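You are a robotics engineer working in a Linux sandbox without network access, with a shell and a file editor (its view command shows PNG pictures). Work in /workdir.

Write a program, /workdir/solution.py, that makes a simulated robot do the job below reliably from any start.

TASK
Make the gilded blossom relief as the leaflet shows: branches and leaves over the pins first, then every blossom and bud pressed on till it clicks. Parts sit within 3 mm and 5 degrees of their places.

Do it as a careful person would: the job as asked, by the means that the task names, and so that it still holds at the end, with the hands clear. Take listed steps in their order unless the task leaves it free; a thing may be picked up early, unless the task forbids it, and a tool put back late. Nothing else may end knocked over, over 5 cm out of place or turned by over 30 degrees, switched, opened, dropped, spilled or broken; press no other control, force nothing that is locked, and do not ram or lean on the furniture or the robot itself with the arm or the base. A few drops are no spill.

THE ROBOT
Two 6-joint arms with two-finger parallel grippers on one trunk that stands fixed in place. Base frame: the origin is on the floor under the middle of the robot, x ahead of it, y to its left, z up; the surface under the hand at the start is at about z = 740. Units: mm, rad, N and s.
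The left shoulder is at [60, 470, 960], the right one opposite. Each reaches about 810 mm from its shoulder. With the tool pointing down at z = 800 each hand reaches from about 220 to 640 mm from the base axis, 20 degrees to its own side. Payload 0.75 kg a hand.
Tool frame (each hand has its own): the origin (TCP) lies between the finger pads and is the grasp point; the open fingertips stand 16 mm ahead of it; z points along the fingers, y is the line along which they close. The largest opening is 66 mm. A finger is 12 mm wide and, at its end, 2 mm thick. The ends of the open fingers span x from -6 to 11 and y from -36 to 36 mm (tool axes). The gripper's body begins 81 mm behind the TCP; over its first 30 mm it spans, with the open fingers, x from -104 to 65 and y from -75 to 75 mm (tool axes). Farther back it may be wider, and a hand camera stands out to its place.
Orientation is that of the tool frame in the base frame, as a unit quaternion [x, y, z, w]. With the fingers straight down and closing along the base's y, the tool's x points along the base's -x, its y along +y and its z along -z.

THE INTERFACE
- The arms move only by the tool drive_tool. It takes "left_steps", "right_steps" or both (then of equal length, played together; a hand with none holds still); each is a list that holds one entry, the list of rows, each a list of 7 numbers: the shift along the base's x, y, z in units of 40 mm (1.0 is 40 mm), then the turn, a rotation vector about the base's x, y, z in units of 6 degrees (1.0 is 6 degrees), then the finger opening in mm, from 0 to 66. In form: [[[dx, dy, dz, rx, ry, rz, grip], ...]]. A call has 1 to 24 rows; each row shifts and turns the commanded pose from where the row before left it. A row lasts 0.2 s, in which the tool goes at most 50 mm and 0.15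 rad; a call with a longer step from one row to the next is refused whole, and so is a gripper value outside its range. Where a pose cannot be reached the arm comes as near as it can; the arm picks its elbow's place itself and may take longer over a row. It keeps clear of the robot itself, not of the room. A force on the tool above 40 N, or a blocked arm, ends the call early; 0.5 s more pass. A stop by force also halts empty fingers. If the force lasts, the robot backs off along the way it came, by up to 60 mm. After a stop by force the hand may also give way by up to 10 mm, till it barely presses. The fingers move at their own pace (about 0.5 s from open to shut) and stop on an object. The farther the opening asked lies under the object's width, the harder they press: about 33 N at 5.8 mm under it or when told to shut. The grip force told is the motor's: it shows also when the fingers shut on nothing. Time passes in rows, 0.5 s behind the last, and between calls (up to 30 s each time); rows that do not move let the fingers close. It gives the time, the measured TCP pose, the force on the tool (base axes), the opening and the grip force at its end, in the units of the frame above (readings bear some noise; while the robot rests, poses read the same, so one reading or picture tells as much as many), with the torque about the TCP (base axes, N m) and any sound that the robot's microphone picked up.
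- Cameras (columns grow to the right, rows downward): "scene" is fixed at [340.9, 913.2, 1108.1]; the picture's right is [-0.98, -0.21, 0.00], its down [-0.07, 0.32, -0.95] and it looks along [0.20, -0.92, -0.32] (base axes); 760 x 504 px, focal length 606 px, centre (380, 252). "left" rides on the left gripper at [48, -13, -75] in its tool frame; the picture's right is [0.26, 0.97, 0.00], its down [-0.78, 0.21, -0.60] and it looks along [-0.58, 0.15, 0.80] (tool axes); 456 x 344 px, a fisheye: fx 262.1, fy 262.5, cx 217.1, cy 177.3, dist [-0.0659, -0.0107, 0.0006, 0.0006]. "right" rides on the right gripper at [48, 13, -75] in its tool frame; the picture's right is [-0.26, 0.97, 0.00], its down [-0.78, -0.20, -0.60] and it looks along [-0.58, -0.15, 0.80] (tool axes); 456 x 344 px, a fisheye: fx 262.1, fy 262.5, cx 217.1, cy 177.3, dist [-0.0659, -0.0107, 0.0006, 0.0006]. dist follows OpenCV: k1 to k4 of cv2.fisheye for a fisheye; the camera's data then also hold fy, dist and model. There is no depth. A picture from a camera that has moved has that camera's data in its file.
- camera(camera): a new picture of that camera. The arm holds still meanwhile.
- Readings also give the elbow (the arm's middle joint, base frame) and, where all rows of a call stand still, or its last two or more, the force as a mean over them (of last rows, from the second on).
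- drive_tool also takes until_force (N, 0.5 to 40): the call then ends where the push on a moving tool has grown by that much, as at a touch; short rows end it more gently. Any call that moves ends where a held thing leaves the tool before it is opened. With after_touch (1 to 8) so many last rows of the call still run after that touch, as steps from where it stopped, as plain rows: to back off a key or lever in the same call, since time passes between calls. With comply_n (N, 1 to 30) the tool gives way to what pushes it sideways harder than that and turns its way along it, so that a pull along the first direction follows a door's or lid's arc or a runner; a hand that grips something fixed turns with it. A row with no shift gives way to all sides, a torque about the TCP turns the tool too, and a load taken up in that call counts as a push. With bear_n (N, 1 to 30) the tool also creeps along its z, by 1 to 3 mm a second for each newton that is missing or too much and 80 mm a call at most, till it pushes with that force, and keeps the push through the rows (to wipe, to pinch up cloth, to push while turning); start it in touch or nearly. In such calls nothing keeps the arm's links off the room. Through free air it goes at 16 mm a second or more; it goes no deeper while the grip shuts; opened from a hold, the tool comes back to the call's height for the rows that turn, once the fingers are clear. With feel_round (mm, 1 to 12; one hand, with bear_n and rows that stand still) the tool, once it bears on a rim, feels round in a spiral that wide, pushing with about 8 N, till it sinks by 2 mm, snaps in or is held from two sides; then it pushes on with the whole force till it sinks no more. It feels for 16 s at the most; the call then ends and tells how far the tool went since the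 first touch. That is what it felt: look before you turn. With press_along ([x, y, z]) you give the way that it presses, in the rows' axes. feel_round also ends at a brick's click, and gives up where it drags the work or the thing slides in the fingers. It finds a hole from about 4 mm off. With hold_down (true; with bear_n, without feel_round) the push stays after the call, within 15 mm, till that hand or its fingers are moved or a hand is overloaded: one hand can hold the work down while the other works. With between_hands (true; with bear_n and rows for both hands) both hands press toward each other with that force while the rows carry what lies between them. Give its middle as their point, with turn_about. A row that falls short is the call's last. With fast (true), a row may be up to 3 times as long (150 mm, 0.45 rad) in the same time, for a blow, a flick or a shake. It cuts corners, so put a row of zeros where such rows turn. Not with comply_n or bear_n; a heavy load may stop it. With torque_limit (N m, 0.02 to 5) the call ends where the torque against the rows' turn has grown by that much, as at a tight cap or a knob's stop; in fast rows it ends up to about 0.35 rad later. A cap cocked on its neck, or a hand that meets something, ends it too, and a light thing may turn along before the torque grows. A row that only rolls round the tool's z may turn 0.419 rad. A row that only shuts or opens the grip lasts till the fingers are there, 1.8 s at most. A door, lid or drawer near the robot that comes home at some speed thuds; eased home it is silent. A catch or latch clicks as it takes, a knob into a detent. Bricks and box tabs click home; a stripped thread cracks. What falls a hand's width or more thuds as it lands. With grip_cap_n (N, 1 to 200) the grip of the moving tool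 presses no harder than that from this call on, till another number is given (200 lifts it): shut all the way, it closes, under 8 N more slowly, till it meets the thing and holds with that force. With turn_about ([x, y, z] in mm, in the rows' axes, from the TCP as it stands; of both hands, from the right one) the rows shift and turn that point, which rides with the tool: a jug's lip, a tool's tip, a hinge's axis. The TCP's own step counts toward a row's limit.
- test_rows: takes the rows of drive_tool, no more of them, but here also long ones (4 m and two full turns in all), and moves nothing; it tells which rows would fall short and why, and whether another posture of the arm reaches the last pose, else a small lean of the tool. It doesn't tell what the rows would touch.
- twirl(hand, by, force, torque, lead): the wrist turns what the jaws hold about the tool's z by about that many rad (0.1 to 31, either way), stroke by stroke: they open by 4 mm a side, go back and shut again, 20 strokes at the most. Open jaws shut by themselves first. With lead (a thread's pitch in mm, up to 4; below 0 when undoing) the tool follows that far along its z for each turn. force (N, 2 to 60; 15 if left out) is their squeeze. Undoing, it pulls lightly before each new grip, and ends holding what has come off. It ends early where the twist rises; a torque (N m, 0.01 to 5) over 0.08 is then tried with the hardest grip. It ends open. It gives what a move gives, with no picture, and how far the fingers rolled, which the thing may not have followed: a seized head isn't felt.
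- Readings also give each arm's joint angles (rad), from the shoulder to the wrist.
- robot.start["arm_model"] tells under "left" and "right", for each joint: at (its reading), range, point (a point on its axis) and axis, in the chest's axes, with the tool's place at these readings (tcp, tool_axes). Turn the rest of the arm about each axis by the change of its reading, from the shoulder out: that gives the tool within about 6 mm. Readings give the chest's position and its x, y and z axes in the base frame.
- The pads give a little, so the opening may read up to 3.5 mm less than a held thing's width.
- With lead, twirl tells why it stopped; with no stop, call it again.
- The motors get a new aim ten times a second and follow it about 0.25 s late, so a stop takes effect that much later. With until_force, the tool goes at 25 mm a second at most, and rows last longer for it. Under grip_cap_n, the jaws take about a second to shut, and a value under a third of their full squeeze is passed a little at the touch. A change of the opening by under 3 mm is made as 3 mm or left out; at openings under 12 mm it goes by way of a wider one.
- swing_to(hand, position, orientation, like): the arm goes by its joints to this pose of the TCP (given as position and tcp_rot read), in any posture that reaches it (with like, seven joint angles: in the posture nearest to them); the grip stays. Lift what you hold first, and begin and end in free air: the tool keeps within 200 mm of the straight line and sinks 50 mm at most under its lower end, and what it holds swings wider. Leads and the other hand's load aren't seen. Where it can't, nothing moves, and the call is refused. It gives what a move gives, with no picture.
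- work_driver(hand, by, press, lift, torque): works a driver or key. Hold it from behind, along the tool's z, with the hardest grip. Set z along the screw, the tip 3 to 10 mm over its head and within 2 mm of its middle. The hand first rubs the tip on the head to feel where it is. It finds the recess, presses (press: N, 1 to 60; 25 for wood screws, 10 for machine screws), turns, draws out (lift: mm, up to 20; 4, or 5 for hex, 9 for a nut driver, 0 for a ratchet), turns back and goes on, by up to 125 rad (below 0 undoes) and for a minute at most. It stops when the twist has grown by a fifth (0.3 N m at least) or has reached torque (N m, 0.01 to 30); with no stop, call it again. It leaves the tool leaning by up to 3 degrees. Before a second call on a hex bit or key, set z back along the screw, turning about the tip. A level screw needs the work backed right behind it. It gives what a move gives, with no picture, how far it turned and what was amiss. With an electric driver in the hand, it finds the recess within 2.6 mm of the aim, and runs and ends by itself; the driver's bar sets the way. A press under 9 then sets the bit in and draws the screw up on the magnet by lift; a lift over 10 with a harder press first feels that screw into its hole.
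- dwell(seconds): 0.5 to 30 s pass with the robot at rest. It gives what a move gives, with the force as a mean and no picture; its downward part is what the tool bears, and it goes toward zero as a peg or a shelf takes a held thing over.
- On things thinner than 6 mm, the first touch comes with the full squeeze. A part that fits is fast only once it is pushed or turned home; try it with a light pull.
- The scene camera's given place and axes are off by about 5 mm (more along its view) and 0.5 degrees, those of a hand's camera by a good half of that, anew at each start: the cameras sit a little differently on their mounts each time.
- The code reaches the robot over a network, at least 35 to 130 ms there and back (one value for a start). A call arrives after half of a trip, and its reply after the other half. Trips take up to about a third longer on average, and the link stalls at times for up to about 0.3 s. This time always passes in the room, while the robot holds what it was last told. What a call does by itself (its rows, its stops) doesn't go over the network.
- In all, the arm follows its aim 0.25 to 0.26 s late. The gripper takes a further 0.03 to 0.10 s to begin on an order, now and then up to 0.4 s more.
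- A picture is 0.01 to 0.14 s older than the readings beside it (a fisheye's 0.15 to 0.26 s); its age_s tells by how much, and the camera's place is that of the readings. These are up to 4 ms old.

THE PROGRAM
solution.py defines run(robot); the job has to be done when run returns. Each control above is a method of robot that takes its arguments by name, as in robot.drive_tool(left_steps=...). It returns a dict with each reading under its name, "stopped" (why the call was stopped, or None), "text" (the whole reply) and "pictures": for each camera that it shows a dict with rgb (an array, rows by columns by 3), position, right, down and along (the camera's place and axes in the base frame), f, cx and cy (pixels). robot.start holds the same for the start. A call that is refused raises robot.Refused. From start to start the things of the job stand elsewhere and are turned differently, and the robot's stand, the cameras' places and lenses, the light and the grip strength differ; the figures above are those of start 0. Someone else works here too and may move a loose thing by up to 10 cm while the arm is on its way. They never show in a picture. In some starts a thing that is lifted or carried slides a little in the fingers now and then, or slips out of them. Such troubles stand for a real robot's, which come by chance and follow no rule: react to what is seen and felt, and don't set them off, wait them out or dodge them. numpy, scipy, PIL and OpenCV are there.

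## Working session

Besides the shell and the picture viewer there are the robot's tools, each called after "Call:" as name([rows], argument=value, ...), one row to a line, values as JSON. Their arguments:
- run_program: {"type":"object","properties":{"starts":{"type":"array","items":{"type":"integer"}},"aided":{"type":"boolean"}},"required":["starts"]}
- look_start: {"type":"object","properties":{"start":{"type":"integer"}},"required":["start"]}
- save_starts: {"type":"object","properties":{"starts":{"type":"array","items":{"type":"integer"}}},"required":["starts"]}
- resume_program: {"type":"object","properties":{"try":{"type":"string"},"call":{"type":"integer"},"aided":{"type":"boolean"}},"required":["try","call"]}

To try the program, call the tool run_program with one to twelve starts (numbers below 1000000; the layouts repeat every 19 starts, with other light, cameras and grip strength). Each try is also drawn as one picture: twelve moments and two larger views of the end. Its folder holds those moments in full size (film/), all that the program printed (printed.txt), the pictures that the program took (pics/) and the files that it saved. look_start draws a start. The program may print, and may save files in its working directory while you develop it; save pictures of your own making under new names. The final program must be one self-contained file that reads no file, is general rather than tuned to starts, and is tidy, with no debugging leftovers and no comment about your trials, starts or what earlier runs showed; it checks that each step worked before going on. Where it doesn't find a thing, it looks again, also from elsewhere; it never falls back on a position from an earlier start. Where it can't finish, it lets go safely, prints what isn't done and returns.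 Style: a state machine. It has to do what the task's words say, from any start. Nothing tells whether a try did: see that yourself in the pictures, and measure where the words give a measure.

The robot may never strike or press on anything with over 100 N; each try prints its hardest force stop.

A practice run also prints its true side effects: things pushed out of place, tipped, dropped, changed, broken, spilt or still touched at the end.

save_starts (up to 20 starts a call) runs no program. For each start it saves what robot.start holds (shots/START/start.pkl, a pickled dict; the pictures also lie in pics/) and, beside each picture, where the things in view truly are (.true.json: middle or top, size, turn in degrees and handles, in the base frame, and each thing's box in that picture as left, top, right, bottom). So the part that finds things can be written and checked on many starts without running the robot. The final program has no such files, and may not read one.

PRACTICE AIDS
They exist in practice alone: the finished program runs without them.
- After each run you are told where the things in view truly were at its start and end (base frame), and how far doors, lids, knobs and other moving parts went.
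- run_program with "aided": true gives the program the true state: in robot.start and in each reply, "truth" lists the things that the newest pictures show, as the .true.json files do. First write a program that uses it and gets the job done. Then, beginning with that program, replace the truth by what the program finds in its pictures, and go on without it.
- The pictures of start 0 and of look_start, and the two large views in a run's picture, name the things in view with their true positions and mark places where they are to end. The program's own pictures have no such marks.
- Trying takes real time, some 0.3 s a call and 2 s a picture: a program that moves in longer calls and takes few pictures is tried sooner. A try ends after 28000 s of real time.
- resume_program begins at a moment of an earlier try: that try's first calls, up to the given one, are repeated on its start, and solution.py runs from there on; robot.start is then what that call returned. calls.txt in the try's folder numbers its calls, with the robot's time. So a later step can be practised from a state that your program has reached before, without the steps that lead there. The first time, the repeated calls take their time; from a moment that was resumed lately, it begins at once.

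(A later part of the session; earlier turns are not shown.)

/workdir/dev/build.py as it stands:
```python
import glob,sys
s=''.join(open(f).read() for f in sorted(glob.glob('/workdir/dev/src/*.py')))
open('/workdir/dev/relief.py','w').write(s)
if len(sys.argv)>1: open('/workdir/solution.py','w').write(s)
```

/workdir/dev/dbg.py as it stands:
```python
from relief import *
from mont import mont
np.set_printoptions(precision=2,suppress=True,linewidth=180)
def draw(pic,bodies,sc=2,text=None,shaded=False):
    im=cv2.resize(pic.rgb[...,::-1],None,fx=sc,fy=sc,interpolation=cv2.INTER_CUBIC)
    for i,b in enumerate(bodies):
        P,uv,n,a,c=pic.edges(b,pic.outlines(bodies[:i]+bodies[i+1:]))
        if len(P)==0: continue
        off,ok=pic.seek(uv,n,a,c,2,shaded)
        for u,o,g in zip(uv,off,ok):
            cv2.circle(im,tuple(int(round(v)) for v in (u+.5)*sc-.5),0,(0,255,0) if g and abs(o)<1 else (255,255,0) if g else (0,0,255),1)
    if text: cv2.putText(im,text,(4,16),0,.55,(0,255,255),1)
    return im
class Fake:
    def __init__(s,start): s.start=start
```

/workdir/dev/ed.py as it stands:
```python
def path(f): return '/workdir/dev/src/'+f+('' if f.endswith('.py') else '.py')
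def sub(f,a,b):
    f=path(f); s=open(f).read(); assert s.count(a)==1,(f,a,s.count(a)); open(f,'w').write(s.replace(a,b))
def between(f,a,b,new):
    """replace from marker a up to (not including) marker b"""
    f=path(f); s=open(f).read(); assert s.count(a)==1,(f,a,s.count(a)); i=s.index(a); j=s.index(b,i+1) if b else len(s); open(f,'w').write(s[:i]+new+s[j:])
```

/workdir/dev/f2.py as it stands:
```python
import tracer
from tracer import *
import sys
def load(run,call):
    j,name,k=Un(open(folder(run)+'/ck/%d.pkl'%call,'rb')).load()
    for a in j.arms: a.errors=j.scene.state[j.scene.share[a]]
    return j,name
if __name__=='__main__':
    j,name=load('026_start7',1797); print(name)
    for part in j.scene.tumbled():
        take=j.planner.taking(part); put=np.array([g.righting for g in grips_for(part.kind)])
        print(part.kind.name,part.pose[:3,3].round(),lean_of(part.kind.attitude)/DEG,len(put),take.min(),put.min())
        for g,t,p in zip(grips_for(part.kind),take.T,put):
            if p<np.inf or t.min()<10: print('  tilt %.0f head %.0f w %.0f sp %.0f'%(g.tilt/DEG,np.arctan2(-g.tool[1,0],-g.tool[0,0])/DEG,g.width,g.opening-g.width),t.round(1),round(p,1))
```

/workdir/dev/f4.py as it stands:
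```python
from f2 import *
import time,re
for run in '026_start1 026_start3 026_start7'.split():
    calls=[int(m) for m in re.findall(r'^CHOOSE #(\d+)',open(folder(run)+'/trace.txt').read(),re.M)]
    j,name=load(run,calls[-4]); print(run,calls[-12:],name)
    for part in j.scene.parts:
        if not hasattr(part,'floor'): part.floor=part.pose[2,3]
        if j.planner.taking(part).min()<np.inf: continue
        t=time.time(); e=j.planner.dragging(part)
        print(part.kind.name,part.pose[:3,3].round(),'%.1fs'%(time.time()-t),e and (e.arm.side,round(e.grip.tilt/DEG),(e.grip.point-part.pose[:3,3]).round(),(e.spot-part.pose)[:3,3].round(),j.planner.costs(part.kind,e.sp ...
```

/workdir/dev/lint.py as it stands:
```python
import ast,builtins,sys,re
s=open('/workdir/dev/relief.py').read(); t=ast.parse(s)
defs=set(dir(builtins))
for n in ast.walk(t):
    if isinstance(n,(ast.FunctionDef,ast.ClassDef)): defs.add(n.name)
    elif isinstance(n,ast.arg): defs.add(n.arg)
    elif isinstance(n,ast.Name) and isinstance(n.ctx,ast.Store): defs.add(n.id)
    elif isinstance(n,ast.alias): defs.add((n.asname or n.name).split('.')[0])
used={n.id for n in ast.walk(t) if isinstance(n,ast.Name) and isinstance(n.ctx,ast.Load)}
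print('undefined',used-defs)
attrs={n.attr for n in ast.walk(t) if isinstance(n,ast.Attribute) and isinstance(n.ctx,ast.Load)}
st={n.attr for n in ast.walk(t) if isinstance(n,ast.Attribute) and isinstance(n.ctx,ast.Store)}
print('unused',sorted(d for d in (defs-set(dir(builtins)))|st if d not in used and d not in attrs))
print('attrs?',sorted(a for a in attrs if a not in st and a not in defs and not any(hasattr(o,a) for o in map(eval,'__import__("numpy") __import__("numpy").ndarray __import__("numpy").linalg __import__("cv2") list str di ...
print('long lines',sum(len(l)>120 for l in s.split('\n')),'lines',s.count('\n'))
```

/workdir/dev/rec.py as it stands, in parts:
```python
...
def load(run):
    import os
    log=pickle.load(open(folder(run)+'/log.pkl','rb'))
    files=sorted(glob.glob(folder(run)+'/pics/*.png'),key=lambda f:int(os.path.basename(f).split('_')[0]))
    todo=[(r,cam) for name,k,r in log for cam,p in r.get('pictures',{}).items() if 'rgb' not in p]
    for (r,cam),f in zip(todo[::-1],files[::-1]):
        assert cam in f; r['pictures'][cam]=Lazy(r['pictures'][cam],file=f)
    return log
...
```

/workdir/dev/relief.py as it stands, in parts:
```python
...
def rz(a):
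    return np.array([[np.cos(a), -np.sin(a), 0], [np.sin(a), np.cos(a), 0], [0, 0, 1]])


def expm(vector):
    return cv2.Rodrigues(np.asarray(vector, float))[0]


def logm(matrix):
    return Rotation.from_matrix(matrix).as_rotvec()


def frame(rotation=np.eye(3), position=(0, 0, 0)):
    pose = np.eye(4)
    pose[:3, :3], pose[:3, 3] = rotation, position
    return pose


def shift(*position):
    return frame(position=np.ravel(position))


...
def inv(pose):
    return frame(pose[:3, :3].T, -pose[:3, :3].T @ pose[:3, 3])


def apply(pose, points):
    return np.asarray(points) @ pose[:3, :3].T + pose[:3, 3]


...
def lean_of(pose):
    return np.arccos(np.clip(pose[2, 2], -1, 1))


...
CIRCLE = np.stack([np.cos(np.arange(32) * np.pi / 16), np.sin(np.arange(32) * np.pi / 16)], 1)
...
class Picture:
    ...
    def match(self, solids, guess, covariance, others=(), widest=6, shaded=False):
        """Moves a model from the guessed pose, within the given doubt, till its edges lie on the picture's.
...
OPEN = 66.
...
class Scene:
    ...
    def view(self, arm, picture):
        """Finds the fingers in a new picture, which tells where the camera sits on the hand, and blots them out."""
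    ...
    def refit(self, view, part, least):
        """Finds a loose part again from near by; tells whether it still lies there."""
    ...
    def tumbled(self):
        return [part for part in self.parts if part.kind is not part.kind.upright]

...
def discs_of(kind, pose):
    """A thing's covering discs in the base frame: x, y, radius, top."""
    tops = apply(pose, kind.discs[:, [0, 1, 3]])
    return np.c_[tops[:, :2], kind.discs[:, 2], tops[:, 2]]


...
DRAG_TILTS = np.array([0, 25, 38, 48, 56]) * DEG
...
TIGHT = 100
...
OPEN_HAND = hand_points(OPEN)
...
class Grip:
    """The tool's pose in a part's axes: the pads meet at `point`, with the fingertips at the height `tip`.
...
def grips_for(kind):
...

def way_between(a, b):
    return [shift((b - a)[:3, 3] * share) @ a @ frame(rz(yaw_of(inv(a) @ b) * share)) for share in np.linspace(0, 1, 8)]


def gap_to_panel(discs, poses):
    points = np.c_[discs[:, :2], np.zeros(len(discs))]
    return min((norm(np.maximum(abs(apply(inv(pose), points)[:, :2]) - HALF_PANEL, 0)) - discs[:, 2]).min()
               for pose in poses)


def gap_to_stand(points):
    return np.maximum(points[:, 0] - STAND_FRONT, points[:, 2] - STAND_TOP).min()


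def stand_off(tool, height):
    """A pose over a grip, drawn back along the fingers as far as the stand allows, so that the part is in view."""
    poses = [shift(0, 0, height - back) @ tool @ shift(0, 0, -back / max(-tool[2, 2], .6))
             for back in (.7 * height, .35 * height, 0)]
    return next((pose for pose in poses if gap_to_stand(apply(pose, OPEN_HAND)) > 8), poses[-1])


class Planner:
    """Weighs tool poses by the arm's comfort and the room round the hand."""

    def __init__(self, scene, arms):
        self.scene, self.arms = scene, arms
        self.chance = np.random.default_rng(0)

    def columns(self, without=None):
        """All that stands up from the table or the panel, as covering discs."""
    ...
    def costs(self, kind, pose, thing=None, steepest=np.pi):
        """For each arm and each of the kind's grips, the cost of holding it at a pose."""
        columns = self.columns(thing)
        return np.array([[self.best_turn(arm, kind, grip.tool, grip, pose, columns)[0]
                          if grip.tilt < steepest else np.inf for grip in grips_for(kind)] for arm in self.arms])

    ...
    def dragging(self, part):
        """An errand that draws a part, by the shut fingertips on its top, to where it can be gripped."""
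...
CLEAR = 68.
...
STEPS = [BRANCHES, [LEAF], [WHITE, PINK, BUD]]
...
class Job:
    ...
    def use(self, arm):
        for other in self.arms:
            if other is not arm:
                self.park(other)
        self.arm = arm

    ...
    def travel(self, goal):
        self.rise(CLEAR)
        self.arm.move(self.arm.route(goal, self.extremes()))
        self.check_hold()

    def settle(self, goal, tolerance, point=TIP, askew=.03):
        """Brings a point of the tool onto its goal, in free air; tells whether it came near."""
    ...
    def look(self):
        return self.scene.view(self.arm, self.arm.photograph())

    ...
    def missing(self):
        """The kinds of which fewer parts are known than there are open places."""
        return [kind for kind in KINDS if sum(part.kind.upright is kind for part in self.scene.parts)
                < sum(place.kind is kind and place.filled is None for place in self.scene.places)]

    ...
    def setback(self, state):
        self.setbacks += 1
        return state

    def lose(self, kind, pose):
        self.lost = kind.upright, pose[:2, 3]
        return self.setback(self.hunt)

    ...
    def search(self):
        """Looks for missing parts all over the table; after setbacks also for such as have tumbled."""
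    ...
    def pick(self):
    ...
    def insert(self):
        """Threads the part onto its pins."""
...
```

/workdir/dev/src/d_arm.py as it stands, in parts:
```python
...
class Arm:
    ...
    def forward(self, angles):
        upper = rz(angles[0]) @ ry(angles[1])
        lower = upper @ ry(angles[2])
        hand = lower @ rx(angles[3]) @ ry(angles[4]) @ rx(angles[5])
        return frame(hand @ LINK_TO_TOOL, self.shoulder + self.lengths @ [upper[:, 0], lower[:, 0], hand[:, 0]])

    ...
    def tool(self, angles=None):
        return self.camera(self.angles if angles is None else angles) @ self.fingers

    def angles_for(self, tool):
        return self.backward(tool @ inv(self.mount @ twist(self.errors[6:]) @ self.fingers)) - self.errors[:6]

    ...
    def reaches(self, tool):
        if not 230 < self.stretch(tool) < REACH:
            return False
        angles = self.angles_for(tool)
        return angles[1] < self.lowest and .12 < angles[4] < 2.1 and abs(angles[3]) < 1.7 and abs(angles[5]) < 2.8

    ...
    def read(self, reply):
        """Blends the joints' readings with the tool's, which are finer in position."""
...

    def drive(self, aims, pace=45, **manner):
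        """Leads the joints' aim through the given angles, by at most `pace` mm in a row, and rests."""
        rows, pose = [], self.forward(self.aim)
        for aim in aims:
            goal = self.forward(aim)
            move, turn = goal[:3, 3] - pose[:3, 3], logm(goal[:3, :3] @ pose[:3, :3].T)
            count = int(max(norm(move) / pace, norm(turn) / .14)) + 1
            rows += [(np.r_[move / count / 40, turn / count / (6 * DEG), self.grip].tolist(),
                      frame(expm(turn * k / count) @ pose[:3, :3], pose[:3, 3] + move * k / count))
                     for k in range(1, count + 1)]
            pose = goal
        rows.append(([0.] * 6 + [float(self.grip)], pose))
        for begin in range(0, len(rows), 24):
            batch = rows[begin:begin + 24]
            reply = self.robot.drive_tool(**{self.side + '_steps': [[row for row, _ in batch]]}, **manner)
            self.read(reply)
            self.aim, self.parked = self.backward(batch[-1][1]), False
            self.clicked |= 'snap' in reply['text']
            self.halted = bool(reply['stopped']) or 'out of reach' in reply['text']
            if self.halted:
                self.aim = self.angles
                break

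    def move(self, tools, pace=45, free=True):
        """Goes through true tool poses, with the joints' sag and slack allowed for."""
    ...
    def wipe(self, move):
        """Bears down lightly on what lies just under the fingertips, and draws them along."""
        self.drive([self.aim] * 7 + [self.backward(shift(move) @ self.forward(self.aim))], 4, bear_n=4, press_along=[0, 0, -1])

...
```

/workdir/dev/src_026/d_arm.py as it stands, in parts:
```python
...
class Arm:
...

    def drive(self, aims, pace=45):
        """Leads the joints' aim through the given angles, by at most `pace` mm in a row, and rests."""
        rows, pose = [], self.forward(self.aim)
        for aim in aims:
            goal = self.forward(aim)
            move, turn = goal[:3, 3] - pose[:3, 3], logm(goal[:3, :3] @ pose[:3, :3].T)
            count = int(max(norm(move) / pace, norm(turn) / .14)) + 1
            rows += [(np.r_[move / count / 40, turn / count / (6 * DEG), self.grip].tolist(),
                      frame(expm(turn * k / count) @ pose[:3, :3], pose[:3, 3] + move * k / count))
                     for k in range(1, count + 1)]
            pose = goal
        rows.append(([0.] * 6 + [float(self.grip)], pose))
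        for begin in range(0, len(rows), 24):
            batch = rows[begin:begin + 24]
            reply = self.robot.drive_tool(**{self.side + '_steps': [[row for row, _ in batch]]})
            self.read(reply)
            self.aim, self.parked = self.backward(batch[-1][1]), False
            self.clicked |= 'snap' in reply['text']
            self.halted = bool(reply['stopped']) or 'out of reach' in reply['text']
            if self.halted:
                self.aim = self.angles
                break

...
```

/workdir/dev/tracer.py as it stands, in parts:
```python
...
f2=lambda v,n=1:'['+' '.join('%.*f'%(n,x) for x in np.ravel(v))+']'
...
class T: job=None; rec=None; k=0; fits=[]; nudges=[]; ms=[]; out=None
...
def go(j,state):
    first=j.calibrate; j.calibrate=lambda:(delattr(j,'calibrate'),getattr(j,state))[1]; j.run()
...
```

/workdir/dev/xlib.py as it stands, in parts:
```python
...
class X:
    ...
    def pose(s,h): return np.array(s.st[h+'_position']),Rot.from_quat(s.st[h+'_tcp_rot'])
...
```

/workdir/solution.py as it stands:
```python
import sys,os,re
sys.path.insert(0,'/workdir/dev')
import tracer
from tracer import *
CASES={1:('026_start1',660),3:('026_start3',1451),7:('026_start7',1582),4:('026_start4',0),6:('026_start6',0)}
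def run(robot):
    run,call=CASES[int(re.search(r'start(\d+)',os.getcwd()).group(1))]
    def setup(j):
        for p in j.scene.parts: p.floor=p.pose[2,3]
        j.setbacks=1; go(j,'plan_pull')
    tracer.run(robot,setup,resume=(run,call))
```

```bash
cd /workdir/dev; cat > e1.py <<'E'
from ed import *
between('f_plan',"    def dragging(self","    def jam(self",'''    def dragging(self, part):
        """An arm and two tool poses, in a part's axes, between which the fingertips draw it to where it can be gripped."""
        columns, starts, ends = self.columns(part), [], []
        for arm, (x, y, radius, top) in product(self.arms, discs_of(part.kind, part.pose)[::3]):
            bearing = arm.bearing((x, y))
            for share, swing, tilt in product((0, .35, .6, .8), (0, .6, -.6), DRAG_TILTS):
                point = [x, y, top] - share * radius * rz(bearing)[:, 0]
                grip, eased = (Grip(point, bearing + swing, lean, top, 0, 40 * share, 4) for lean in (tilt, min(tilt, .75)))
                starts.append((grip.cost + self.cost(arm, grip.tool, grip, columns), arm, grip.tool, eased.tool))
        cost, arm, start, eased = min(starts, key=first)
        for way, length in product(CIRCLE[::2], (12, 22, 40)):
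            moves = [shift(*way * step, 0) for step in np.linspace(0, length, 6)]
            jam = np.diff([self.jam(part.kind, move @ part.pose, columns) for move in moves]).clip(0).sum()
            if jam < 5 and arm.reaches(moves[-1] @ eased):
                grasp = self.costs(part.kind, moves[-1] @ part.pose, part) + [grip.cost for grip in grips_for(part.kind)]
                ends.append((min(grasp.min(), 2 * TIGHT) + 5 * jam + self.chance.uniform(0, 3), moves[-1] @ eased))
        if not ends or cost == np.inf:
            return None
        return arm, inv(part.pose) @ start, inv(part.pose) @ min(ends, key=first)[1]

''')
between('d_arm',"    def wipe(self","    def set_grip",'''    def wipe(self, start, end):
        """Bears down lightly on what lies just under the fingertips, and goes as from one tool pose to another."""
        change = self.angles_for(end) - self.angles_for(start)
        self.drive([self.aim] * 7 + [self.aim + change], 4, bear_n=4, press_along=[0, 0, -1])

''')
between('g_job',"        stuck = [part for part","    def pick(self)",'''        return self.setback(self.search) if self.missing() else self.drag

    def drag(self):
        """Draws a part that can't be gripped out of its corner, or nearer to the arm, and looks for it anew."""
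        stuck = [part for part in self.scene.parts if part.kind.upright in STEPS[self.step]]
        part = stuck[self.setbacks % len(stuck)]
        arm, start, end = self.planner.dragging(part) or [None] * 3
        if arm:
            self.use(arm)
            arm.grip = OPEN
            self.travel(stand_off(part.pose @ start, CLEAR))
        if arm and self.scene.refit(self.look(), part, .5):
            tool, arm.grip = part.pose @ start, 0
            if self.settle(stand_off(tool, 14), 2.5) and self.settle(shift(0, 0, 3) @ tool, 1.5):
                arm.wipe(tool, part.pose @ end)
        self.scene.parts.remove(part)
        return self.lose(part.kind, part.pose)

''')
E
python3 e1.py; python3 build.py; python3 lint.py; sed -i "s/print(part.kind.name,part.pose.*/print(part.kind.name,e and (e[0].side,six(part.pose@e[1]),six(part.pose@e[2])))/" f4.py; python3 f4.py; sed -i "s/'026_start4',0/'026_start4',1030/; s/'026_start6',0/'026_start6',1396/" ../solution.py; grep -A4 "^PLAN_PULL #1396" ../runs/026_start6/trace.txt | cut -c1-150;  tail -3 ../runs/026_start4/calls.txt | cut -c1-100
```

```text
undefined set()
unused ['_', '__str__']
attrs? ['as_matrix', 'as_rotvec', 'default_rng', 'drive_tool', 'from_matrix', 'from_quat', 'uniform']
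long lines 18 lines 2027
026_start1 [660, 674, 688, 702, 716, 729, 743, 756, 770, 783, 797, 811] plan_pull
leaf rosette ('left', '[22.7 122.4 -12.1 745.9 206.5 763.9]', '[25.1 135.1 -9.9 712.7 220.3 765.5]')
026_start3 [1451, 1464, 1477, 1490, 1503, 1516, 1530, 1543, 1555, 1570, 1583, 1595] plan_pull
tumbled bud ('right', '[-12.4 154.6 2.7 459.7 -90.7 794.0]', '[-12.4 154.6 2.7 468.1 -111.1 794.0]')
026_start7 [1582, 1597, 1610, 1624, 1637, 1650, 1663, 1680, 1693, 1709, 1722, 1736] plan_pull
tumbled pink blossom ('right', '[-82.5 160.0 0.0 331.6 -88.4 801.9]', '[-82.5 160.0 0.0 353.6 -88.4 801.9]')
PLAN_PULL #1396 t1924 sb1
PICK #1396 t1924 sb1 right white blossom [257 -157 759] tilt 38 -> upright lean 179 w 35 cost 4.9
  v240 refit False 0.19 22 [0.0 0.0 0.0 0.0 0.0 0.0]
HUNT #1399 t1933 sb2
  v241 fallen1 white blossom: 0.94 77 [257 -155 30] lean 179 | 0.75 64 [257 -153 28] lean 81
1210 1841.9 s camera
1211 1842.8 s drive_tool
1212 1847.6 s drive_tool
```

```bash
cd /workdir/dev; cat > ../solution.py <<'E'
import sys,os,re
sys.path.insert(0,'/workdir/dev')
import tracer
from tracer import *
CASES={1:('026_start1',660),3:('026_start3',1451),7:('026_start7',1582),4:('026_start4',1030),6:('026_start6',1396)}
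def run(robot):
    run,call=CASES[int(re.search(r'start(\d+)',os.getcwd()).group(1))]
    def setup(j):
        for p in j.scene.parts: p.floor=p.pose[2,3]
        choose=j.choose
        j.choose=lambda: None if T.rec.n>call+170 or (T.rec.n>call+20 and not j.scene.tumbled() and j.setbacks==0) else choose()
        j.setbacks=1; go(j,'plan_pull')
    tracer.run(robot,setup,resume=(run,call))
E
```

```text
(no output)
```

Call:
resume_program(try="026_start1", call=660, aided=true)

```text
start 1: the program crashed; ended at 979 s after 0 calls; force stops 0; side effects: none; picture: runs/027_start1/film.png
truly, at the start (base frame, mm): gilded panel middle [514.0, 31.0, 758.0], turned -76.0 degrees; thick branch middle [413.0, 307.0, 744.0], turned -114.0 degrees; long branch middle [594.0, 317.0, 744.0], turned -124.0 degrees; forked branch middle [472.0, 494.0, 744.0], turned -48.0 degrees; bent branch middle [517.0, 322.0, 744.0], turned -93.0 degrees; leaf rosette middle [701.0, 186.0, 744.0], turned -89.0 degrees; leaf rosette middle [639.0, 240.0, 744.0], turned -98.0 degrees; leaf rosette middle [715.0, 268.0, 744.0], turned -63.0 degrees; white blossom middle [396.0, -201.0, 747.0], turned -76.0 degrees; white blossom middle [519.0, -263.0, 747.0], turned -46.0 degrees; white blossom middle [456.0, -198.0, 747.0], turned -67.0 degrees; white blossom middle [326.0, -405.0, 747.0], turned 39.0 degrees; white blossom middle [682.0, -204.0, 747.0], turned 34.0 degrees; pink blossom middle [460.0, -307.0, 747.0], turned 60.0 degrees; pink blossom middle [530.0, -355.0, 747.0], turned 98.0 degrees; pink blossom middle [575.0, -174.0, 747.0], turned 114.0 degrees
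truly, at the end (base frame, mm): gilded panel middle [359.0, -31.0, 758.0], turned -86.0 degrees; thick branch middle [292.0, 45.0, 764.0], turned -85.0 degrees; long branch middle [402.0, -91.0, 764.0], turned -86.0 degrees; forked branch middle [379.0, 48.0, 764.0], turned -86.0 degrees; bent branch middle [322.0, -95.0, 764.0], turned -85.0 degrees; leaf rosette middle [768.0, 205.0, 744.0], turned -87.0 degrees; leaf rosette middle [269.0, 3.0, 764.0], turned -86.0 degrees; leaf rosette middle [417.0, -6.0, 764.0], turned 155.0 degrees; white blossom middle [390.0, -246.0, 747.0], turned -81.0 degrees; white blossom middle [519.0, -263.0, 747.0], turned -46.0 degrees; white blossom middle [468.0, -396.0, 747.0], turned -92.0 degrees; white blossom middle [326.0, -405.0, 747.0], turned 39.0 degrees; white blossom middle [682.0, -204.0, 747.0], turned 34.0 degrees; pink blossom middle [460.0, -307.0, 747.0], turned 60.0 degrees; pink blossom middle [530.0, -355.0, 747.0], turned 98.0 degrees; pink blossom middle [575.0, -174.0, 747.0], turned 114.0 degrees
calls 660 views 113 clock 978.5 cpu 1 wall 0
Traceback (most recent call last):
  File "solution.py", line 13, in run
    tracer.run(robot,setup,resume=(run,call))
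    ~~~~~~~~~~^^^^^^^^^^^^^^^^^^^^^^^^^^^^^^^
  File "/workdir/dev/tracer.py", line 116, in run
    (setup or R.Job.run)(T.job)
    ~~~~~~~~~~~~~~~~~~~~^^^^^^^
  File "solution.py", line 12, in setup
    j.setbacks=1; go(j,'plan_pull')
                  ~~^^^^^^^^^^^^^^^
  File "/workdir/dev/tracer.py", line 110, in go
    first=j.calibrate; j.calibrate=lambda:(delattr(j,'calibrate'),getattr(j,state))[1]; j.run()
                                                                                        ~~~~~^^
  File "/workdir/dev/relief.py", line 1475, in run
    state = state()
  File "/workdir/dev/tracer.py", line 14, in g
    b=before(s,*a,**k) if before else None
      ~~~~~~^^^^^^^^^^
  File "/workdir/dev/tracer.py", line 26, in b
    def b(j): T.state=name; name in('choose','plan_pull','plan_push','recover','hunt','align','press_home','check') and not os.path.exists('ck/%d.pkl'%T.rec.n) and checkpoint(j,name); e=j.errand; log('%s #%d t%.0f sb%d'%(name.upper(),T.rec.n,T.rec.last['clock'],j.setbacks),*([e.arm.side,e.kind.name,f2(e.part.pose[:3,3],0),'tilt %.0f'%(e.grip.tilt/DEG),'->',e.place or ('upright' if e.spot is None else f2(e.spot[:2,3],0)),*(['lean %.0f w %.0f cost %.1f'%(lean_of(e.part.kind.attitude)/DEG,e.grip.width,e.grip.cost)] if e.part.kind is not e.part.kind.upright else [])] if name=='pick' else [j.stroke.arm.side,j.stroke.handle,f2(j.stroke.move,0),'from',f2(j.scene.state[24:]*[1,1,1,57.3]),'expect',f2(j.stroke.poses[-1][:2,3]),round(yaw_of(j.stroke.poses[-1])/DEG),'tilt %.0f'%(180-lean_of(j.stroke.tool)/DEG)] if name=='slide' else []))
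                                                                                                                                                                    ~~~~~~~~~~^^^^^^^^
  File "/workdir/dev/tracer.py", line 103, in checkpoint
    os.makedirs('ck',exist_ok=True); Pk(open('ck/%d.pkl'%T.rec.n,'wb')).dump((j,name,T.k))
                                     ~~~~~~~~~~~~~~~~~~~~~~~~~~~~~~~~~~~~~~~^^^^^^^^^^^^^^
AttributeError: Can't get local object 'run.<locals>.setup.<locals>.<lambda>'
```

```bash
cd /workdir/dev; python3 - <<'E'
s=open('../solution.py').read()
s=s.replace("choose=j.choose","choose=R.Job.choose").replace("j.choose=lambda: None","R.Job.choose=lambda j: None").replace("else choose()","else choose(j)")
open('../solution.py','w').write(s)
E
```

```text
(no output)
```

Call:
resume_program(try="026_start1", call=660, aided=true)

```text
start 1: the program ran to its end; ended at 1507 s after 261 calls; force stops 0; side effects: none; picture: runs/028_start1/film.png
truly, at the start (base frame, mm): gilded panel middle [514.0, 31.0, 758.0], turned -76.0 degrees; thick branch middle [413.0, 307.0, 744.0], turned -114.0 degrees; long branch middle [594.0, 317.0, 744.0], turned -124.0 degrees; forked branch middle [472.0, 494.0, 744.0], turned -48.0 degrees; bent branch middle [517.0, 322.0, 744.0], turned -93.0 degrees; leaf rosette middle [701.0, 186.0, 744.0], turned -89.0 degrees; leaf rosette middle [639.0, 240.0, 744.0], turned -98.0 degrees; leaf rosette middle [715.0, 268.0, 744.0], turned -63.0 degrees; white blossom middle [396.0, -201.0, 747.0], turned -76.0 degrees; white blossom middle [519.0, -263.0, 747.0], turned -46.0 degrees; white blossom middle [456.0, -198.0, 747.0], turned -67.0 degrees; white blossom middle [326.0,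 -405.0, 747.0], turned 39.0 degrees; white blossom middle [682.0, -204.0, 747.0], turned 34.0 degrees; pink blossom middle [460.0, -307.0, 747.0], turned 60.0 degrees; pink blossom middle [530.0, -355.0, 747.0], turned 98.0 degrees; pink blossom middle [575.0, -174.0, 747.0], turned 114.0 degrees
truly, at the end (base frame, mm): gilded panel middle [359.0, -31.0, 758.0], turned -86.0 degrees; thick branch middle [292.0, 45.0, 764.0], turned -85.0 degrees; long branch middle [402.0, -91.0, 764.0], turned -86.0 degrees; forked branch middle [378.0, 48.0, 764.0], turned -86.0 degrees; bent branch middle [322.0, -95.0, 764.0], turned -85.0 degrees; leaf rosette middle [768.0, 205.0, 744.0], turned -87.0 degrees; leaf rosette middle [269.0, 3.0, 764.0], turned -86.0 degrees; leaf rosette middle [417.0, -6.0, 764.0], turned 155.0 degrees; white blossom middle [390.0, -246.0, 747.0], turned -81.0 degrees; white blossom middle [519.0, -263.0, 747.0], turned -46.0 degrees; white blossom middle [468.0, -396.0, 747.0], turned -92.0 degrees; white blossom middle [326.0, -405.0, 747.0], turned 39.0 degrees; white blossom middle [682.0, -204.0, 747.0], turned 34.0 degrees; pink blossom middle [460.0, -307.0, 747.0], turned 60.0 degrees; pink blossom middle [530.0, -355.0, 747.0], turned 98.0 degrees; pink blossom middle [575.0, -174.0, 747.0], turned 114.0 degrees
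calls 921 views 187 clock 1507.4 cpu 115 wall 427
```

```bash
cd /workdir/dev; cut -c1-170 ../runs/028_start1/trace.txt | head -40
```

```text
PLAN_PULL #660 t978 sb1
CHOOSE #660 t978 sb1
DRAG #664 t985 sb1
  v115 refit True 0.69 70 [0.1 -0.4 -0.4 5.1 1.0 -2.6]
    settle failed [114.4 131.6 54.8] False [-4.8 1.2 -1.0]
HUNT #672 t1001 sb2
   #674 drive_tool None ['left hand out of reach, approached as far as the arm can: row 13 (row 13: joint 6 at its end (1 is at the shoulder); short by 9.0 mm and 0.052 r
  v116 panel False 0.00 0 [357.0 -33.4 738.7 -86.5]  
  v116 fallen1 leaf rosette: 
   #677 drive_tool None ['left hand out of reach, approached as far as the arm can: row 9 (row 9: joint 6 at its end (1 is at the shoulder); short by 18.0 mm and 0.07 rad
  v117 panel False 0.00 0 [357.0 -33.4 738.7 -86.5]  
  v117 fallen1 leaf rosette: 
   #680 drive_tool None ['left hand out of reach, approached as far as the arm can: row 7 (row 7: joint 6 at its end (1 is at the shoulder); short by 28.0 mm and 0.087 ra
  v118 panel False 0.00 0 [357.0 -33.4 738.7 -86.5]  
  v118 fallen1 leaf rosette: 
   #683 drive_tool None ['left hand out of reach, approached as far as the arm can: row 3 (row 3: joint 6 at its end (1 is at the shoulder); short by 13.0 mm and 0.052 ra
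  v119 panel False 0.00 0 [357.0 -33.4 738.7 -86.5]  
  v119 fallen1 leaf rosette: 
   #686 drive_tool None ['left hand out of reach, approached as far as the arm can: row 2 (row 2: joint 6 at its end (1 is at the shoulder); short by 8.0 mm and 0.035 rad
  v120 panel False 0.00 0 [357.0 -33.4 738.7 -86.5]  
  v120 fallen1 leaf rosette: 
   #689 drive_tool None ['left hand out of reach, approached as far as the arm can: row 3 (row 3: joint 6 at its end (1 is at the shoulder); short by 14.0 mm and 0.035 ra
  v121 panel False 0.00 0 [357.0 -33.4 738.7 -86.5]  
  v121 fallen1 leaf rosette: 
   #692 drive_tool None ['left hand out of reach, approached as far as the arm can: row 4 (row 4: joint 6 at its end (1 is at the shoulder); short by 10.0 mm and 0.035 ra
  v122 panel False 0.00 0 [357.0 -33.4 738.7 -86.5]  
  v122 fallen1 leaf rosette: 
   #695 drive_tool None ['left hand out of reach, approached as far as the arm can: row 5 (row 5: joint 6 at its end (1 is at the shoulder); short by 5.0 mm and 0.052 rad
  v123 panel False 0.00 0 [357.0 -33.4 738.7 -86.5]  
  v123 fallen1 leaf rosette: 
   #698 drive_tool None ['left hand out of reach, approached as far as the arm can: row 5 (row 5: joint 6 at its end (1 is at the shoulder); short by 7.0 mm and 0.035 rad
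  v124 panel False 0.00 0 [357.0 -33.4 738.7 -86.5]  
  v124 fallen1 leaf rosette: 
   #701 drive_tool None ['left hand out of reach, approached as far as the arm can: row 6 (row 6: joint 6 at its end (1 is at the shoulder); short by 4.0 mm and 0.035 rad
  v125 panel False 0.00 0 [357.0 -33.4 738.7 -86.5]  
  v125 fallen1 leaf rosette: 
SEARCH #703 t1032 sb2
  v126 panel False 0.00 0 [357.0 -33.4 738.7 -86.5]  
  v126 parts le missing [] 14
PLAN_PULL #707 t1041 sb2
```

```bash
cd /workdir/dev; python3 - <<'E'
import rec,numpy as np
L=rec.load('028_start1')
for n in range(663,680):
    name,k,r=L[n]
    if name=='drive_tool': print(n,len(list(k.values())[0][0]),r['left_position'],r['left_joint angles'],r['stopped'])
E
grep -vE "drive_tool|panel False|fallen1" ../runs/028_start1/trace.txt | cut -c1-130 | sed -n 12,50p; grep -o "joint 6 at its end.*" ../runs/028_start1/trace.txt | head -1
```

```text
664 1 [341.4, 6.7, 1010.0] [1.025, 0.593, 0.0, 0.869, 0.003, 1.545, 0.511] None
665 24 [691.8, 161.9, 1027.8] [0.614, 0.738, 0.0, 1.166, -1.908, 0.637, 2.117] None
666 16 [690.4, 235.9, 837.0] [0.358, 0.824, 0.0, 1.375, -3.042, 0.066, 3.068] None
668 1 [690.2, 236.0, 836.6] [0.358, 0.826, 0.0, 1.375, -3.042, 0.066, 3.068] None
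669 8 [728.7, 220.7, 773.9] [0.354, 1.094, 0.0, 1.023, -2.948, -0.066, 2.971] None
670 3 [727.8, 227.7, 770.6] [0.337, 1.094, 0.0, 1.0, -2.885, -0.152, 2.901] None
671 4 [730.5, 244.7, 763.8] [0.311, 1.11, 0.0, 0.956, -2.948, -0.244, 2.953] None
672 4 [734.8, 272.0, 764.1] [0.276, 1.112, 0.0, 0.909, -3.049, -0.36, 3.044] None
673 5 [638.6, 175.6, 815.6] [0.456, 0.909, 0.0, 1.023, -3.063, -0.714, 3.065] None
674 24 [526.2, 66.3, 845.1] [0.677, 0.717, 0.0, 1.319, -2.925, -0.55, 3.063] None
676 1 [526.7, 66.2, 845.7] [0.677, 0.716, 0.0, 1.319, -2.925, -0.55, 3.063] None
677 24 [671.7, 73.2, 925.6] [0.552, 0.904, 0.0, 0.859, -2.929, -0.436, 3.049] None
679 1 [671.8, 73.1, 925.7] [0.552, 0.904, 0.0, 0.859, -2.929, -0.436, 3.049] None
DRAG #710 t1045 sb2
  v128 refit False 0.11 11 [0.0 0.0 0.0 0.0 0.0 0.0]
HUNT #714 t1056 sb3
  v131 fallen2 leaf rosette: 0.54 122 [768 189 4] lean 2 | 0.42 95 [767 190 15] lean 178
  v134 fallen2 leaf rosette: 0.52 116 [769 186 0] lean 3 | 0.46 106 [771 186 8] lean 171
  v137 fallen2 leaf rosette: 0.48 105 [769 189 2] lean 3 | 0.46 107 [771 189 10] lean 171
  v139 fallen2 leaf rosette: 
  v143 fallen2 leaf rosette: 0.48 102 [769 190 3] lean 3 | 0.40 87 [768 191 14] lean 177
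  v147 fallen2 leaf rosette: 0.49 101 [768 191 4] lean 3 | 0.41 94 [768 193 13] lean 173
  v150 fallen2 leaf rosette: 0.18 33 [728 171 15] lean 56 | 0.17 32 [734 172 22] lean 133
  v154 fallen2 leaf rosette: 0.49 113 [767 190 3] lean 2 | 0.46 96 [756 188 13] lean 146
SEARCH #805 t1258 sb3
  v155 parts le missing [] 14
PLAN_PULL #809 t1266 sb3
SLIDE #809 t1266 sb3 right [ 25. -55.] [36 11 0] from [325.2 -45.4 738.7 -92.4] expect [360.6 -33.5] -92 tilt 0
  v156 panel True 0.93 1078 [356.8 -33.6 738.9 -86.2] [-0.2 -0.0 6.1 -12.8 30.2 -0.1] 
PLAN_PULL #813 t1276 sb4
CHOOSE #813 t1276 sb4
  v157 panel True 0.83 826 [355.9 -33.3 738.9 -86.3] [-0.2 -0.1 -0.0 0.0 -2.3 -0.4] 
DRAG #816 t1281 sb4
  v158 refit False 0.08 7 [0.0 0.0 0.0 0.0 0.0 0.0]
HUNT #821 t1296 sb5
  v161 fallen2 leaf rosette: 0.49 102 [768 191 3] lean 2 | 0.45 100 [766 194 13] lean 171
  v164 fallen2 leaf rosette: 0.52 118 [767 193 4] lean 3 | 0.40 94 [767 193 15] lean 177
  v166 fallen2 leaf rosette: 
  v169 fallen2 leaf rosette: 0.51 106 [768 189 2] lean 2 | 0.45 84 [755 188 13] lean 148
  v173 fallen2 leaf rosette: 
  v178 fallen2 leaf rosette: 0.51 106 [769 192 3] lean 1 | 0.43 97 [768 194 13] lean 172
  v181 fallen2 leaf rosette: 0.52 102 [769 191 2] lean 2 | 0.44 96 [772 190 9] lean 172
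  v183 fallen2 leaf rosette: 0.42 80 [748 192 3] lean 8 | 0.32 49 [747 192 14] lean 133
  v186 fallen2 leaf rosette: 0.55 123 [763 192 -3] lean 6 | 0.44 110 [766 194 13] lean 171
SEARCH #918 t1502 sb5
  v187 parts le missing [] 14
PLAN_PULL #921 t1507 sb5
joint 6 at its end (1 is at the shoulder); short by 9.0 mm and 0.052 rad)']
```

```bash
cd /workdir/dev; python3 - <<'E'
import rec,numpy as np,glob,pickle,re
for d in sorted(glob.glob('/workdir/runs/02[2-6]_*')):
    try: L=pickle.load(open(d+'/log.pkl','rb'))
    except Exception: continue
    A=np.array([[n]+r[s+'_joint angles'] for n,(name,k,r) in enumerate(L) if name=='drive_tool' for s in ('left','right')])
    if not len(A): continue
    i=A[:,6].argmin(); j=abs(A[:,5]).argmax(); m=abs(A[:,7]).argmax()
    if A[i,6]<.4 or abs(A[j,5])>1.7 or abs(A[m,7])>2.85:
        st=[l.split()[0] for l in open(d+'/trace.txt') if re.match(r'[A-Z_]+ #',l) and int(l.split()[1][1:])<A[i,0]][-1]
        print(d[14:],'pitch',A[i,6],'#%d'%A[i,0],st,'j4',A[j,5],'j6',A[m,7])
E
```

```text
022_start8 pitch 0.367 #634 PICK j4 0.557 j6 -1.953
023_start1 pitch 0.26 #974 GAUGE j4 0.85 j6 -2.625
023_start10 pitch 0.38 #571 PICK j4 0.73 j6 -2.826
023_start11 pitch 0.38 #320 PICK j4 -0.534 j6 1.731
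023_start12 pitch 0.391 #505 PICK j4 1.4 j6 -2.571
023_start6 pitch 0.342 #1110 GAUGE j4 0.696 j6 -2.011
023_start7 pitch 0.384 #447 PICK j4 -0.744 j6 -2.751
024_start1 pitch 0.337 #727 PICK j4 1.042 j6 -2.641
024_start10 pitch 0.368 #973 SET_DOWN j4 -1.606 j6 -2.66
024_start11 pitch 0.363 #740 PICK j4 1.587 j6 -2.655
024_start5 pitch 0.328 #399 PICK j4 0.557 j6 -2.093
025_start14 pitch 0.278 #353 PICK j4 1.515 j6 -2.784
025_start16 pitch 0.321 #422 PICK j4 -1.665 j6 -2.632
025_start17 pitch 0.419 #690 PICK j4 -1.717 j6 2.798
025_start18 pitch 0.347 #408 PICK j4 1.667 j6 -2.761
026_start0 pitch 0.374 #935 HUNT j4 1.316 j6 -2.756
026_start1 pitch 0.386 #601 PICK j4 0.967 j6 2.478
026_start2 pitch 0.384 #387 PICK j4 1.119 j6 -2.663
026_start3 pitch 0.375 #378 PICK j4 1.62 j6 -2.667
026_start4 pitch 0.38 #662 PICK j4 1.368 j6 2.695
026_start5 pitch 0.342 #1191 PICK j4 1.108 j6 -2.601
026_start6 pitch 0.321 #1097 PICK j4 1.248 j6 2.546
026_start7 pitch 0.358 #472 PICK j4 1.653 j6 -2.747
026_start8 pitch 0.365 #1088 PICK j4 1.431 j6 2.527
```

```bash
cd /workdir/dev; cat > e1.py <<'E'
from ed import *
between('f_plan',"def stand_off(tool","class Planner",'''def stand_off(arm, tool, height):
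    """A pose over a grip, drawn back along the fingers as far as the stand and the wrist allow, to keep the part in view."""
    for back in np.linspace(.7 * height, 0, 5):
        pose = shift(0, 0, height - back) @ tool @ shift(0, 0, -back / max(-tool[2, 2], .6))
        roll, pitch = arm.angles_for(pose)[3:5]
        if gap_to_stand(apply(pose, OPEN_HAND)) > 8 and abs(roll) < 1.9 and pitch > .25:
            break
    return pose


''')
import re
f=path('g_job'); s=open(f).read(); s=s.replace('stand_off(','stand_off(arm, '); open(f,'w').write(s)
E
python3 e1.py; python3 build.py; python3 lint.py; sed -i 's/call+170/call+100/' ../solution.py
```

```text
undefined set()
unused ['_', '__str__']
attrs? ['as_matrix', 'as_rotvec', 'default_rng', 'drive_tool', 'from_matrix', 'from_quat', 'uniform']
long lines 19 lines 2030
```

Call:
resume_program(try="026_start1", call=660, aided=true)

```text
start 1: the program ran to its end; ended at 1172 s after 106 calls; force stops 0; side effects: none; picture: runs/029_start1/film.png
truly, at the start (base frame, mm): gilded panel middle [514.0, 31.0, 758.0], turned -76.0 degrees; thick branch middle [413.0, 307.0, 744.0], turned -114.0 degrees; long branch middle [594.0, 317.0, 744.0], turned -124.0 degrees; forked branch middle [472.0, 494.0, 744.0], turned -48.0 degrees; bent branch middle [517.0, 322.0, 744.0], turned -93.0 degrees; leaf rosette middle [701.0, 186.0, 744.0], turned -89.0 degrees; leaf rosette middle [639.0, 240.0, 744.0], turned -98.0 degrees; leaf rosette middle [715.0, 268.0, 744.0], turned -63.0 degrees; white blossom middle [396.0, -201.0, 747.0], turned -76.0 degrees; white blossom middle [519.0, -263.0, 747.0], turned -46.0 degrees; white blossom middle [456.0, -198.0, 747.0], turned -67.0 degrees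; white blossom middle [326.0, -405.0, 747.0], turned 39.0 degrees; white blossom middle [682.0, -204.0, 747.0], turned 34.0 degrees; pink blossom middle [460.0, -307.0, 747.0], turned 60.0 degrees; pink blossom middle [530.0, -355.0, 747.0], turned 98.0 degrees; pink blossom middle [575.0, -174.0, 747.0], turned 114.0 degrees
truly, at the end (base frame, mm): gilded panel middle [359.0, -31.0, 758.0], turned -86.0 degrees; thick branch middle [292.0, 45.0, 764.0], turned -85.0 degrees; long branch middle [402.0, -91.0, 764.0], turned -86.0 degrees; forked branch middle [379.0, 48.0, 764.0], turned -86.0 degrees; bent branch middle [322.0, -95.0, 764.0], turned -85.0 degrees; leaf rosette middle [770.0, 204.0, 744.0], turned -87.0 degrees; leaf rosette middle [269.0, 3.0, 764.0], turned -86.0 degrees; leaf rosette middle [417.0, -6.0, 764.0], turned 155.0 degrees; white blossom middle [390.0, -246.0, 747.0], turned -81.0 degrees; white blossom middle [519.0, -263.0, 747.0], turned -46.0 degrees; white blossom middle [468.0, -396.0, 747.0], turned -92.0 degrees; white blossom middle [326.0, -405.0, 747.0], turned 39.0 degrees; white blossom middle [682.0, -204.0, 747.0], turned 34.0 degrees; pink blossom middle [460.0, -307.0, 747.0], turned 60.0 degrees; pink blossom middle [530.0, -355.0, 747.0], turned 98.0 degrees; pink blossom middle [575.0, -174.0, 747.0], turned 114.0 degrees
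calls 766 views 138 clock 1171.8 cpu 36 wall 160
```

```bash
cd /workdir/dev; grep -v fallen1 ../runs/029_start1/trace.txt | cut -c1-170 | head -30
```

```text
PLAN_PULL #660 t978 sb1
CHOOSE #660 t978 sb1
DRAG #664 t985 sb1
  v115 refit True 0.95 86 [0.1 -0.3 0.5 -0.3 1.6 -1.4]
HUNT #673 t1001 sb2
  v116 panel False 0.00 0 [356.7 -33.7 738.8 -86.5]  
  v117 panel False 0.00 0 [356.7 -33.7 738.8 -86.5]  
  v118 panel False 0.00 0 [356.7 -33.7 738.8 -86.5]  
  v118 fallen2 leaf rosette: 0.91 203 [770 197 -0] lean 1 | 0.64 147 [770 198 9] lean 175
  ADDED leaf rosette [770 197 744] lean 1 floor 0.0  TRUE [769 204 744] tilt 0
PLAN_PULL #684 t1022 sb2
CHOOSE #684 t1022 sb2
DRAG #688 t1030 sb2
  v120 refit True 0.89 40 [0.2 -0.0 -0.0 -0.2 1.3 -0.7]
   #695 drive_tool None ['left hand out of reach, approached as far as the arm can: row 4 (row 4: joint 2 at its end (1 is at the shoulder); short by 0.0 mm and 0.0 rad)'
HUNT #695 t1042 sb3
  v121 panel False 0.00 0 [356.8 -34.0 738.8 -86.6]  
  v122 panel False 0.00 0 [356.8 -34.0 738.8 -86.6]  
  v123 panel False 0.00 0 [356.8 -34.0 738.8 -86.6]  
  v123 fallen2 leaf rosette: 0.92 198 [770 197 -0] lean 2 | 0.69 154 [771 197 8] lean 174
  ADDED leaf rosette [770 197 743] lean 2 floor 0.0  TRUE [770 204 744] tilt 0
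PLAN_PULL #705 t1059 sb3
CHOOSE #705 t1059 sb3
DRAG #709 t1068 sb3
  v125 refit True 0.93 86 [0.2 -0.1 0.3 -1.0 0.4 -0.6]
   #715 drive_tool None ['left hand out of reach, approached as far as the arm can: row 6 (row 6: joint 2 at its end (1 is at the shoulder); short by 0.0 mm and 0.0 rad)'
HUNT #715 t1078 sb4
  v126 panel False 0.00 0 [357.0 -33.9 738.8 -86.5]  
  v127 panel False 0.00 0 [357.0 -33.9 738.8 -86.5]  
  v128 panel False 0.00 0 [357.0 -33.9 738.8 -86.5]  
```

```bash
cd /workdir/dev; cat > f7.py <<'E'
from f2 import *
import rec
L=rec.load('029_start1'); j,name=load('029_start1',673); arm=j.arms[0]
print(j.scene.table, L[666][2].keys())
for n in list(range(666,675))+list(range(690,697)):
    name,k,r=L[n]
    if name=='drive_tool':
        arm.read(r); t=arm.tool(); print(n,len(list(k.values())[0][0]),[x for x in k if 'steps' not in x],f2(apply(t,[8.9,0,16.9])),'tilt %.0f'%(180-lean_of(t)/DEG),r['left_joint angles'][1],r['left_joint angles'][5],r['left_wrist_force'],r['stopped'])
E
python3 f7.py
```

```text
738.8217021365406 dict_keys(['stopped', 'text', 'taken', 'truth', 'pictures'])
667 1 [] [753.4 207.5 815.2] tilt 55 1.056 0.248 [-10.1, 4.0, 1.4] None
668 6 [] [753.4 201.5 762.8] tilt 56 1.173 0.168 [-10.0, 4.9, 4.2] None
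669 2 [] [752.3 201.2 752.8] tilt 56 1.192 0.147 [-7.5, 4.9, 3.5] None
670 2 [] [753.4 201.0 749.4] tilt 56 1.206 0.145 [-10.2, 4.3, 3.4] None
671 6 [] [755.1 202.7 753.2] tilt 55 1.206 0.199 [-3.2, 1.5, -1.6] None
672 3 [] [752.8 203.9 748.7] tilt 55 1.204 0.18 [12.9, -5.8, -5.7] None
673 18 ['bear_n', 'press_along'] [729.2 210.8 739.4] tilt 46 1.154 0.326 [14.5, -4.6, 4.7] None
674 3 [] [726.6 212.4 749.5] tilt 46 1.122 0.344 [8.0, -3.0, -5.0] None
691 1 [] [755.8 207.0 818.6] tilt 56 1.056 0.243 [1.0, -0.1, 2.4] None
692 6 [] [752.1 202.0 757.1] tilt 56 1.182 0.164 [-11.1, 4.0, 3.5] None
693 2 [] [754.9 201.1 760.7] tilt 56 1.185 0.173 [-9.3, 3.2, 1.8] None
694 4 [] [755.3 202.7 750.3] tilt 56 1.211 0.166 [-6.7, 1.6, 4.2] None
695 18 ['bear_n', 'press_along'] [757.4 202.1 748.2] tilt 57 1.223 0.15 [0.2, -1.0, 2.2] None
696 3 [] [762.6 200.6 806.6] tilt 56 1.122 0.257 [7.5, -2.6, -5.7] None
```

```bash
cd /workdir/dev; cat > e1.py <<'E'
from ed import *
between('d_arm',"    def wipe(self","    def set_grip",'')
sub('d_arm','def drive(self, aims, pace=45, **manner):','def drive(self, aims, pace=45):')
sub('d_arm',"[[row for row, _ in batch]]}, **manner)","[[row for row, _ in batch]]})")
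sub('d_arm',"            goal = self.forward(aim)\n","            goal = self.forward(np.r_[aim[0], min(aim[1], self.lowest - .003), aim[2:]])\n")
sub('g_job',"""                arm.wipe(tool, part.pose @ end)
""","""                arm.move([shift(0, 0, -5) @ part.pose @ pose for pose in way_between(start, end)], 2, free=False)
""")
between('f_plan',"def way_between","def gap_to_panel",'''def way_between(a, b):
    turn = logm(b[:3, :3] @ a[:3, :3].T)
    return [frame(expm(turn * share) @ a[:3, :3], a[:3, 3] + (b - a)[:3, 3] * share) for share in np.linspace(0, 1, 8)]


''')
sub('g_job',"self.settle(shift(0, 0, 3) @ tool, 1.5):\n                arm.move","self.settle(shift(0, 0, 3) @ tool, .8):\n                arm.move")
E
python3 e1.py; python3 build.py; python3 lint.py; sed -i 's/call+100/call+80/' ../solution.py
```

```text
undefined set()
unused ['_', '__str__']
attrs? ['as_matrix', 'as_rotvec', 'default_rng', 'drive_tool', 'from_matrix', 'from_quat', 'uniform']
long lines 19 lines 2026
```

Call:
resume_program(try="026_start1", call=660, aided=true)

```text
start 1: the program ran to its end; ended at 1131 s after 83 calls; force stops 0; side effects: none; picture: runs/030_start1/film.png
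truly, at the start (base frame, mm): gilded panel middle [514.0, 31.0, 758.0], turned -76.0 degrees; thick branch middle [413.0, 307.0, 744.0], turned -114.0 degrees; long branch middle [594.0, 317.0, 744.0], turned -124.0 degrees; forked branch middle [472.0, 494.0, 744.0], turned -48.0 degrees; bent branch middle [517.0, 322.0, 744.0], turned -93.0 degrees; leaf rosette middle [701.0, 186.0, 744.0], turned -89.0 degrees; leaf rosette middle [639.0, 240.0, 744.0], turned -98.0 degrees; leaf rosette middle [715.0, 268.0, 744.0], turned -63.0 degrees; white blossom middle [396.0, -201.0, 747.0], turned -76.0 degrees; white blossom middle [519.0, -263.0, 747.0], turned -46.0 degrees; white blossom middle [456.0, -198.0, 747.0], turned -67.0 degrees; white blossom middle [326.0, -405.0, 747.0], turned 39.0 degrees; white blossom middle [682.0, -204.0, 747.0], turned 34.0 degrees; pink blossom middle [460.0, -307.0, 747.0], turned 60.0 degrees; pink blossom middle [530.0, -355.0, 747.0], turned 98.0 degrees; pink blossom middle [575.0, -174.0, 747.0], turned 114.0 degrees
truly, at the end (base frame, mm): gilded panel middle [359.0, -31.0, 758.0], turned -86.0 degrees; thick branch middle [292.0, 45.0, 764.0], turned -85.0 degrees; long branch middle [402.0, -91.0, 764.0], turned -86.0 degrees; forked branch middle [379.0, 48.0, 764.0], turned -86.0 degrees; bent branch middle [322.0, -95.0, 764.0], turned -85.0 degrees; leaf rosette middle [770.0, 204.0, 744.0], turned -87.0 degrees; leaf rosette middle [269.0, 3.0, 764.0], turned -86.0 degrees; leaf rosette middle [417.0, -6.0, 764.0], turned 155.0 degrees; white blossom middle [390.0, -246.0, 747.0], turned -81.0 degrees; white blossom middle [519.0, -263.0, 747.0], turned -46.0 degrees; white blossom middle [468.0, -396.0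, 747.0], turned -92.0 degrees; white blossom middle [326.0, -405.0, 747.0], turned 39.0 degrees; white blossom middle [682.0, -204.0, 747.0], turned 34.0 degrees; pink blossom middle [460.0, -307.0, 747.0], turned 60.0 degrees; pink blossom middle [530.0, -355.0, 747.0], turned 98.0 degrees; pink blossom middle [575.0, -174.0, 747.0], turned 114.0 degrees
calls 743 views 131 clock 1131.3 cpu 25 wall 119
```

```bash
cd /workdir/dev; grep -vE "fallen1|panel False" ../runs/030_start1/trace.txt | cut -c1-170 | head -30
```

```text
PLAN_PULL #660 t978 sb1
CHOOSE #660 t978 sb1
DRAG #664 t985 sb1
  v115 refit True 0.94 76 [-0.0 -0.1 0.3 -2.4 1.1 -0.4]
HUNT #673 t1002 sb2
  v118 fallen2 leaf rosette: 0.71 156 [765 198 -1] lean 3 | 0.61 133 [767 198 9] lean 177
  ADDED leaf rosette [766 198 743] lean 3 floor 0.0  TRUE [769 205 744] tilt 0
PLAN_PULL #683 t1022 sb2
CHOOSE #683 t1022 sb2
  v119 panel True 0.92 946 [356.6 -32.9 738.8 -86.6] [-0.1 0.2 -0.0 -2.6 -1.5 -0.8] 
DRAG #687 t1030 sb2
  v120 refit True 0.91 60 [0.0 -0.1 0.7 -1.8 -1.2 -0.5]
HUNT #698 t1050 sb3
  v123 fallen2 leaf rosette: 0.51 110 [766 197 1] lean 1 | 0.46 102 [767 198 6] lean 175
  v126 fallen2 leaf rosette: 0.87 183 [769 198 -1] lean 2 | 0.71 152 [770 198 8] lean 175
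  ADDED leaf rosette [769 198 743] lean 2 floor 0.0  TRUE [769 204 744] tilt 0
PLAN_PULL #721 t1090 sb3
CHOOSE #721 t1090 sb3
DRAG #725 t1098 sb3
  v128 refit True 0.84 32 [0.1 -0.0 0.6 -1.5 1.2 -0.6]
HUNT #732 t1114 sb4
  v131 fallen2 leaf rosette: 0.90 190 [769 197 -0] lean 2 | 0.65 140 [770 197 10] lean 179
  ADDED leaf rosette [769 197 744] lean 2 floor 0.0  TRUE [770 204 744] tilt 0
PLAN_PULL #743 t1131 sb4
```

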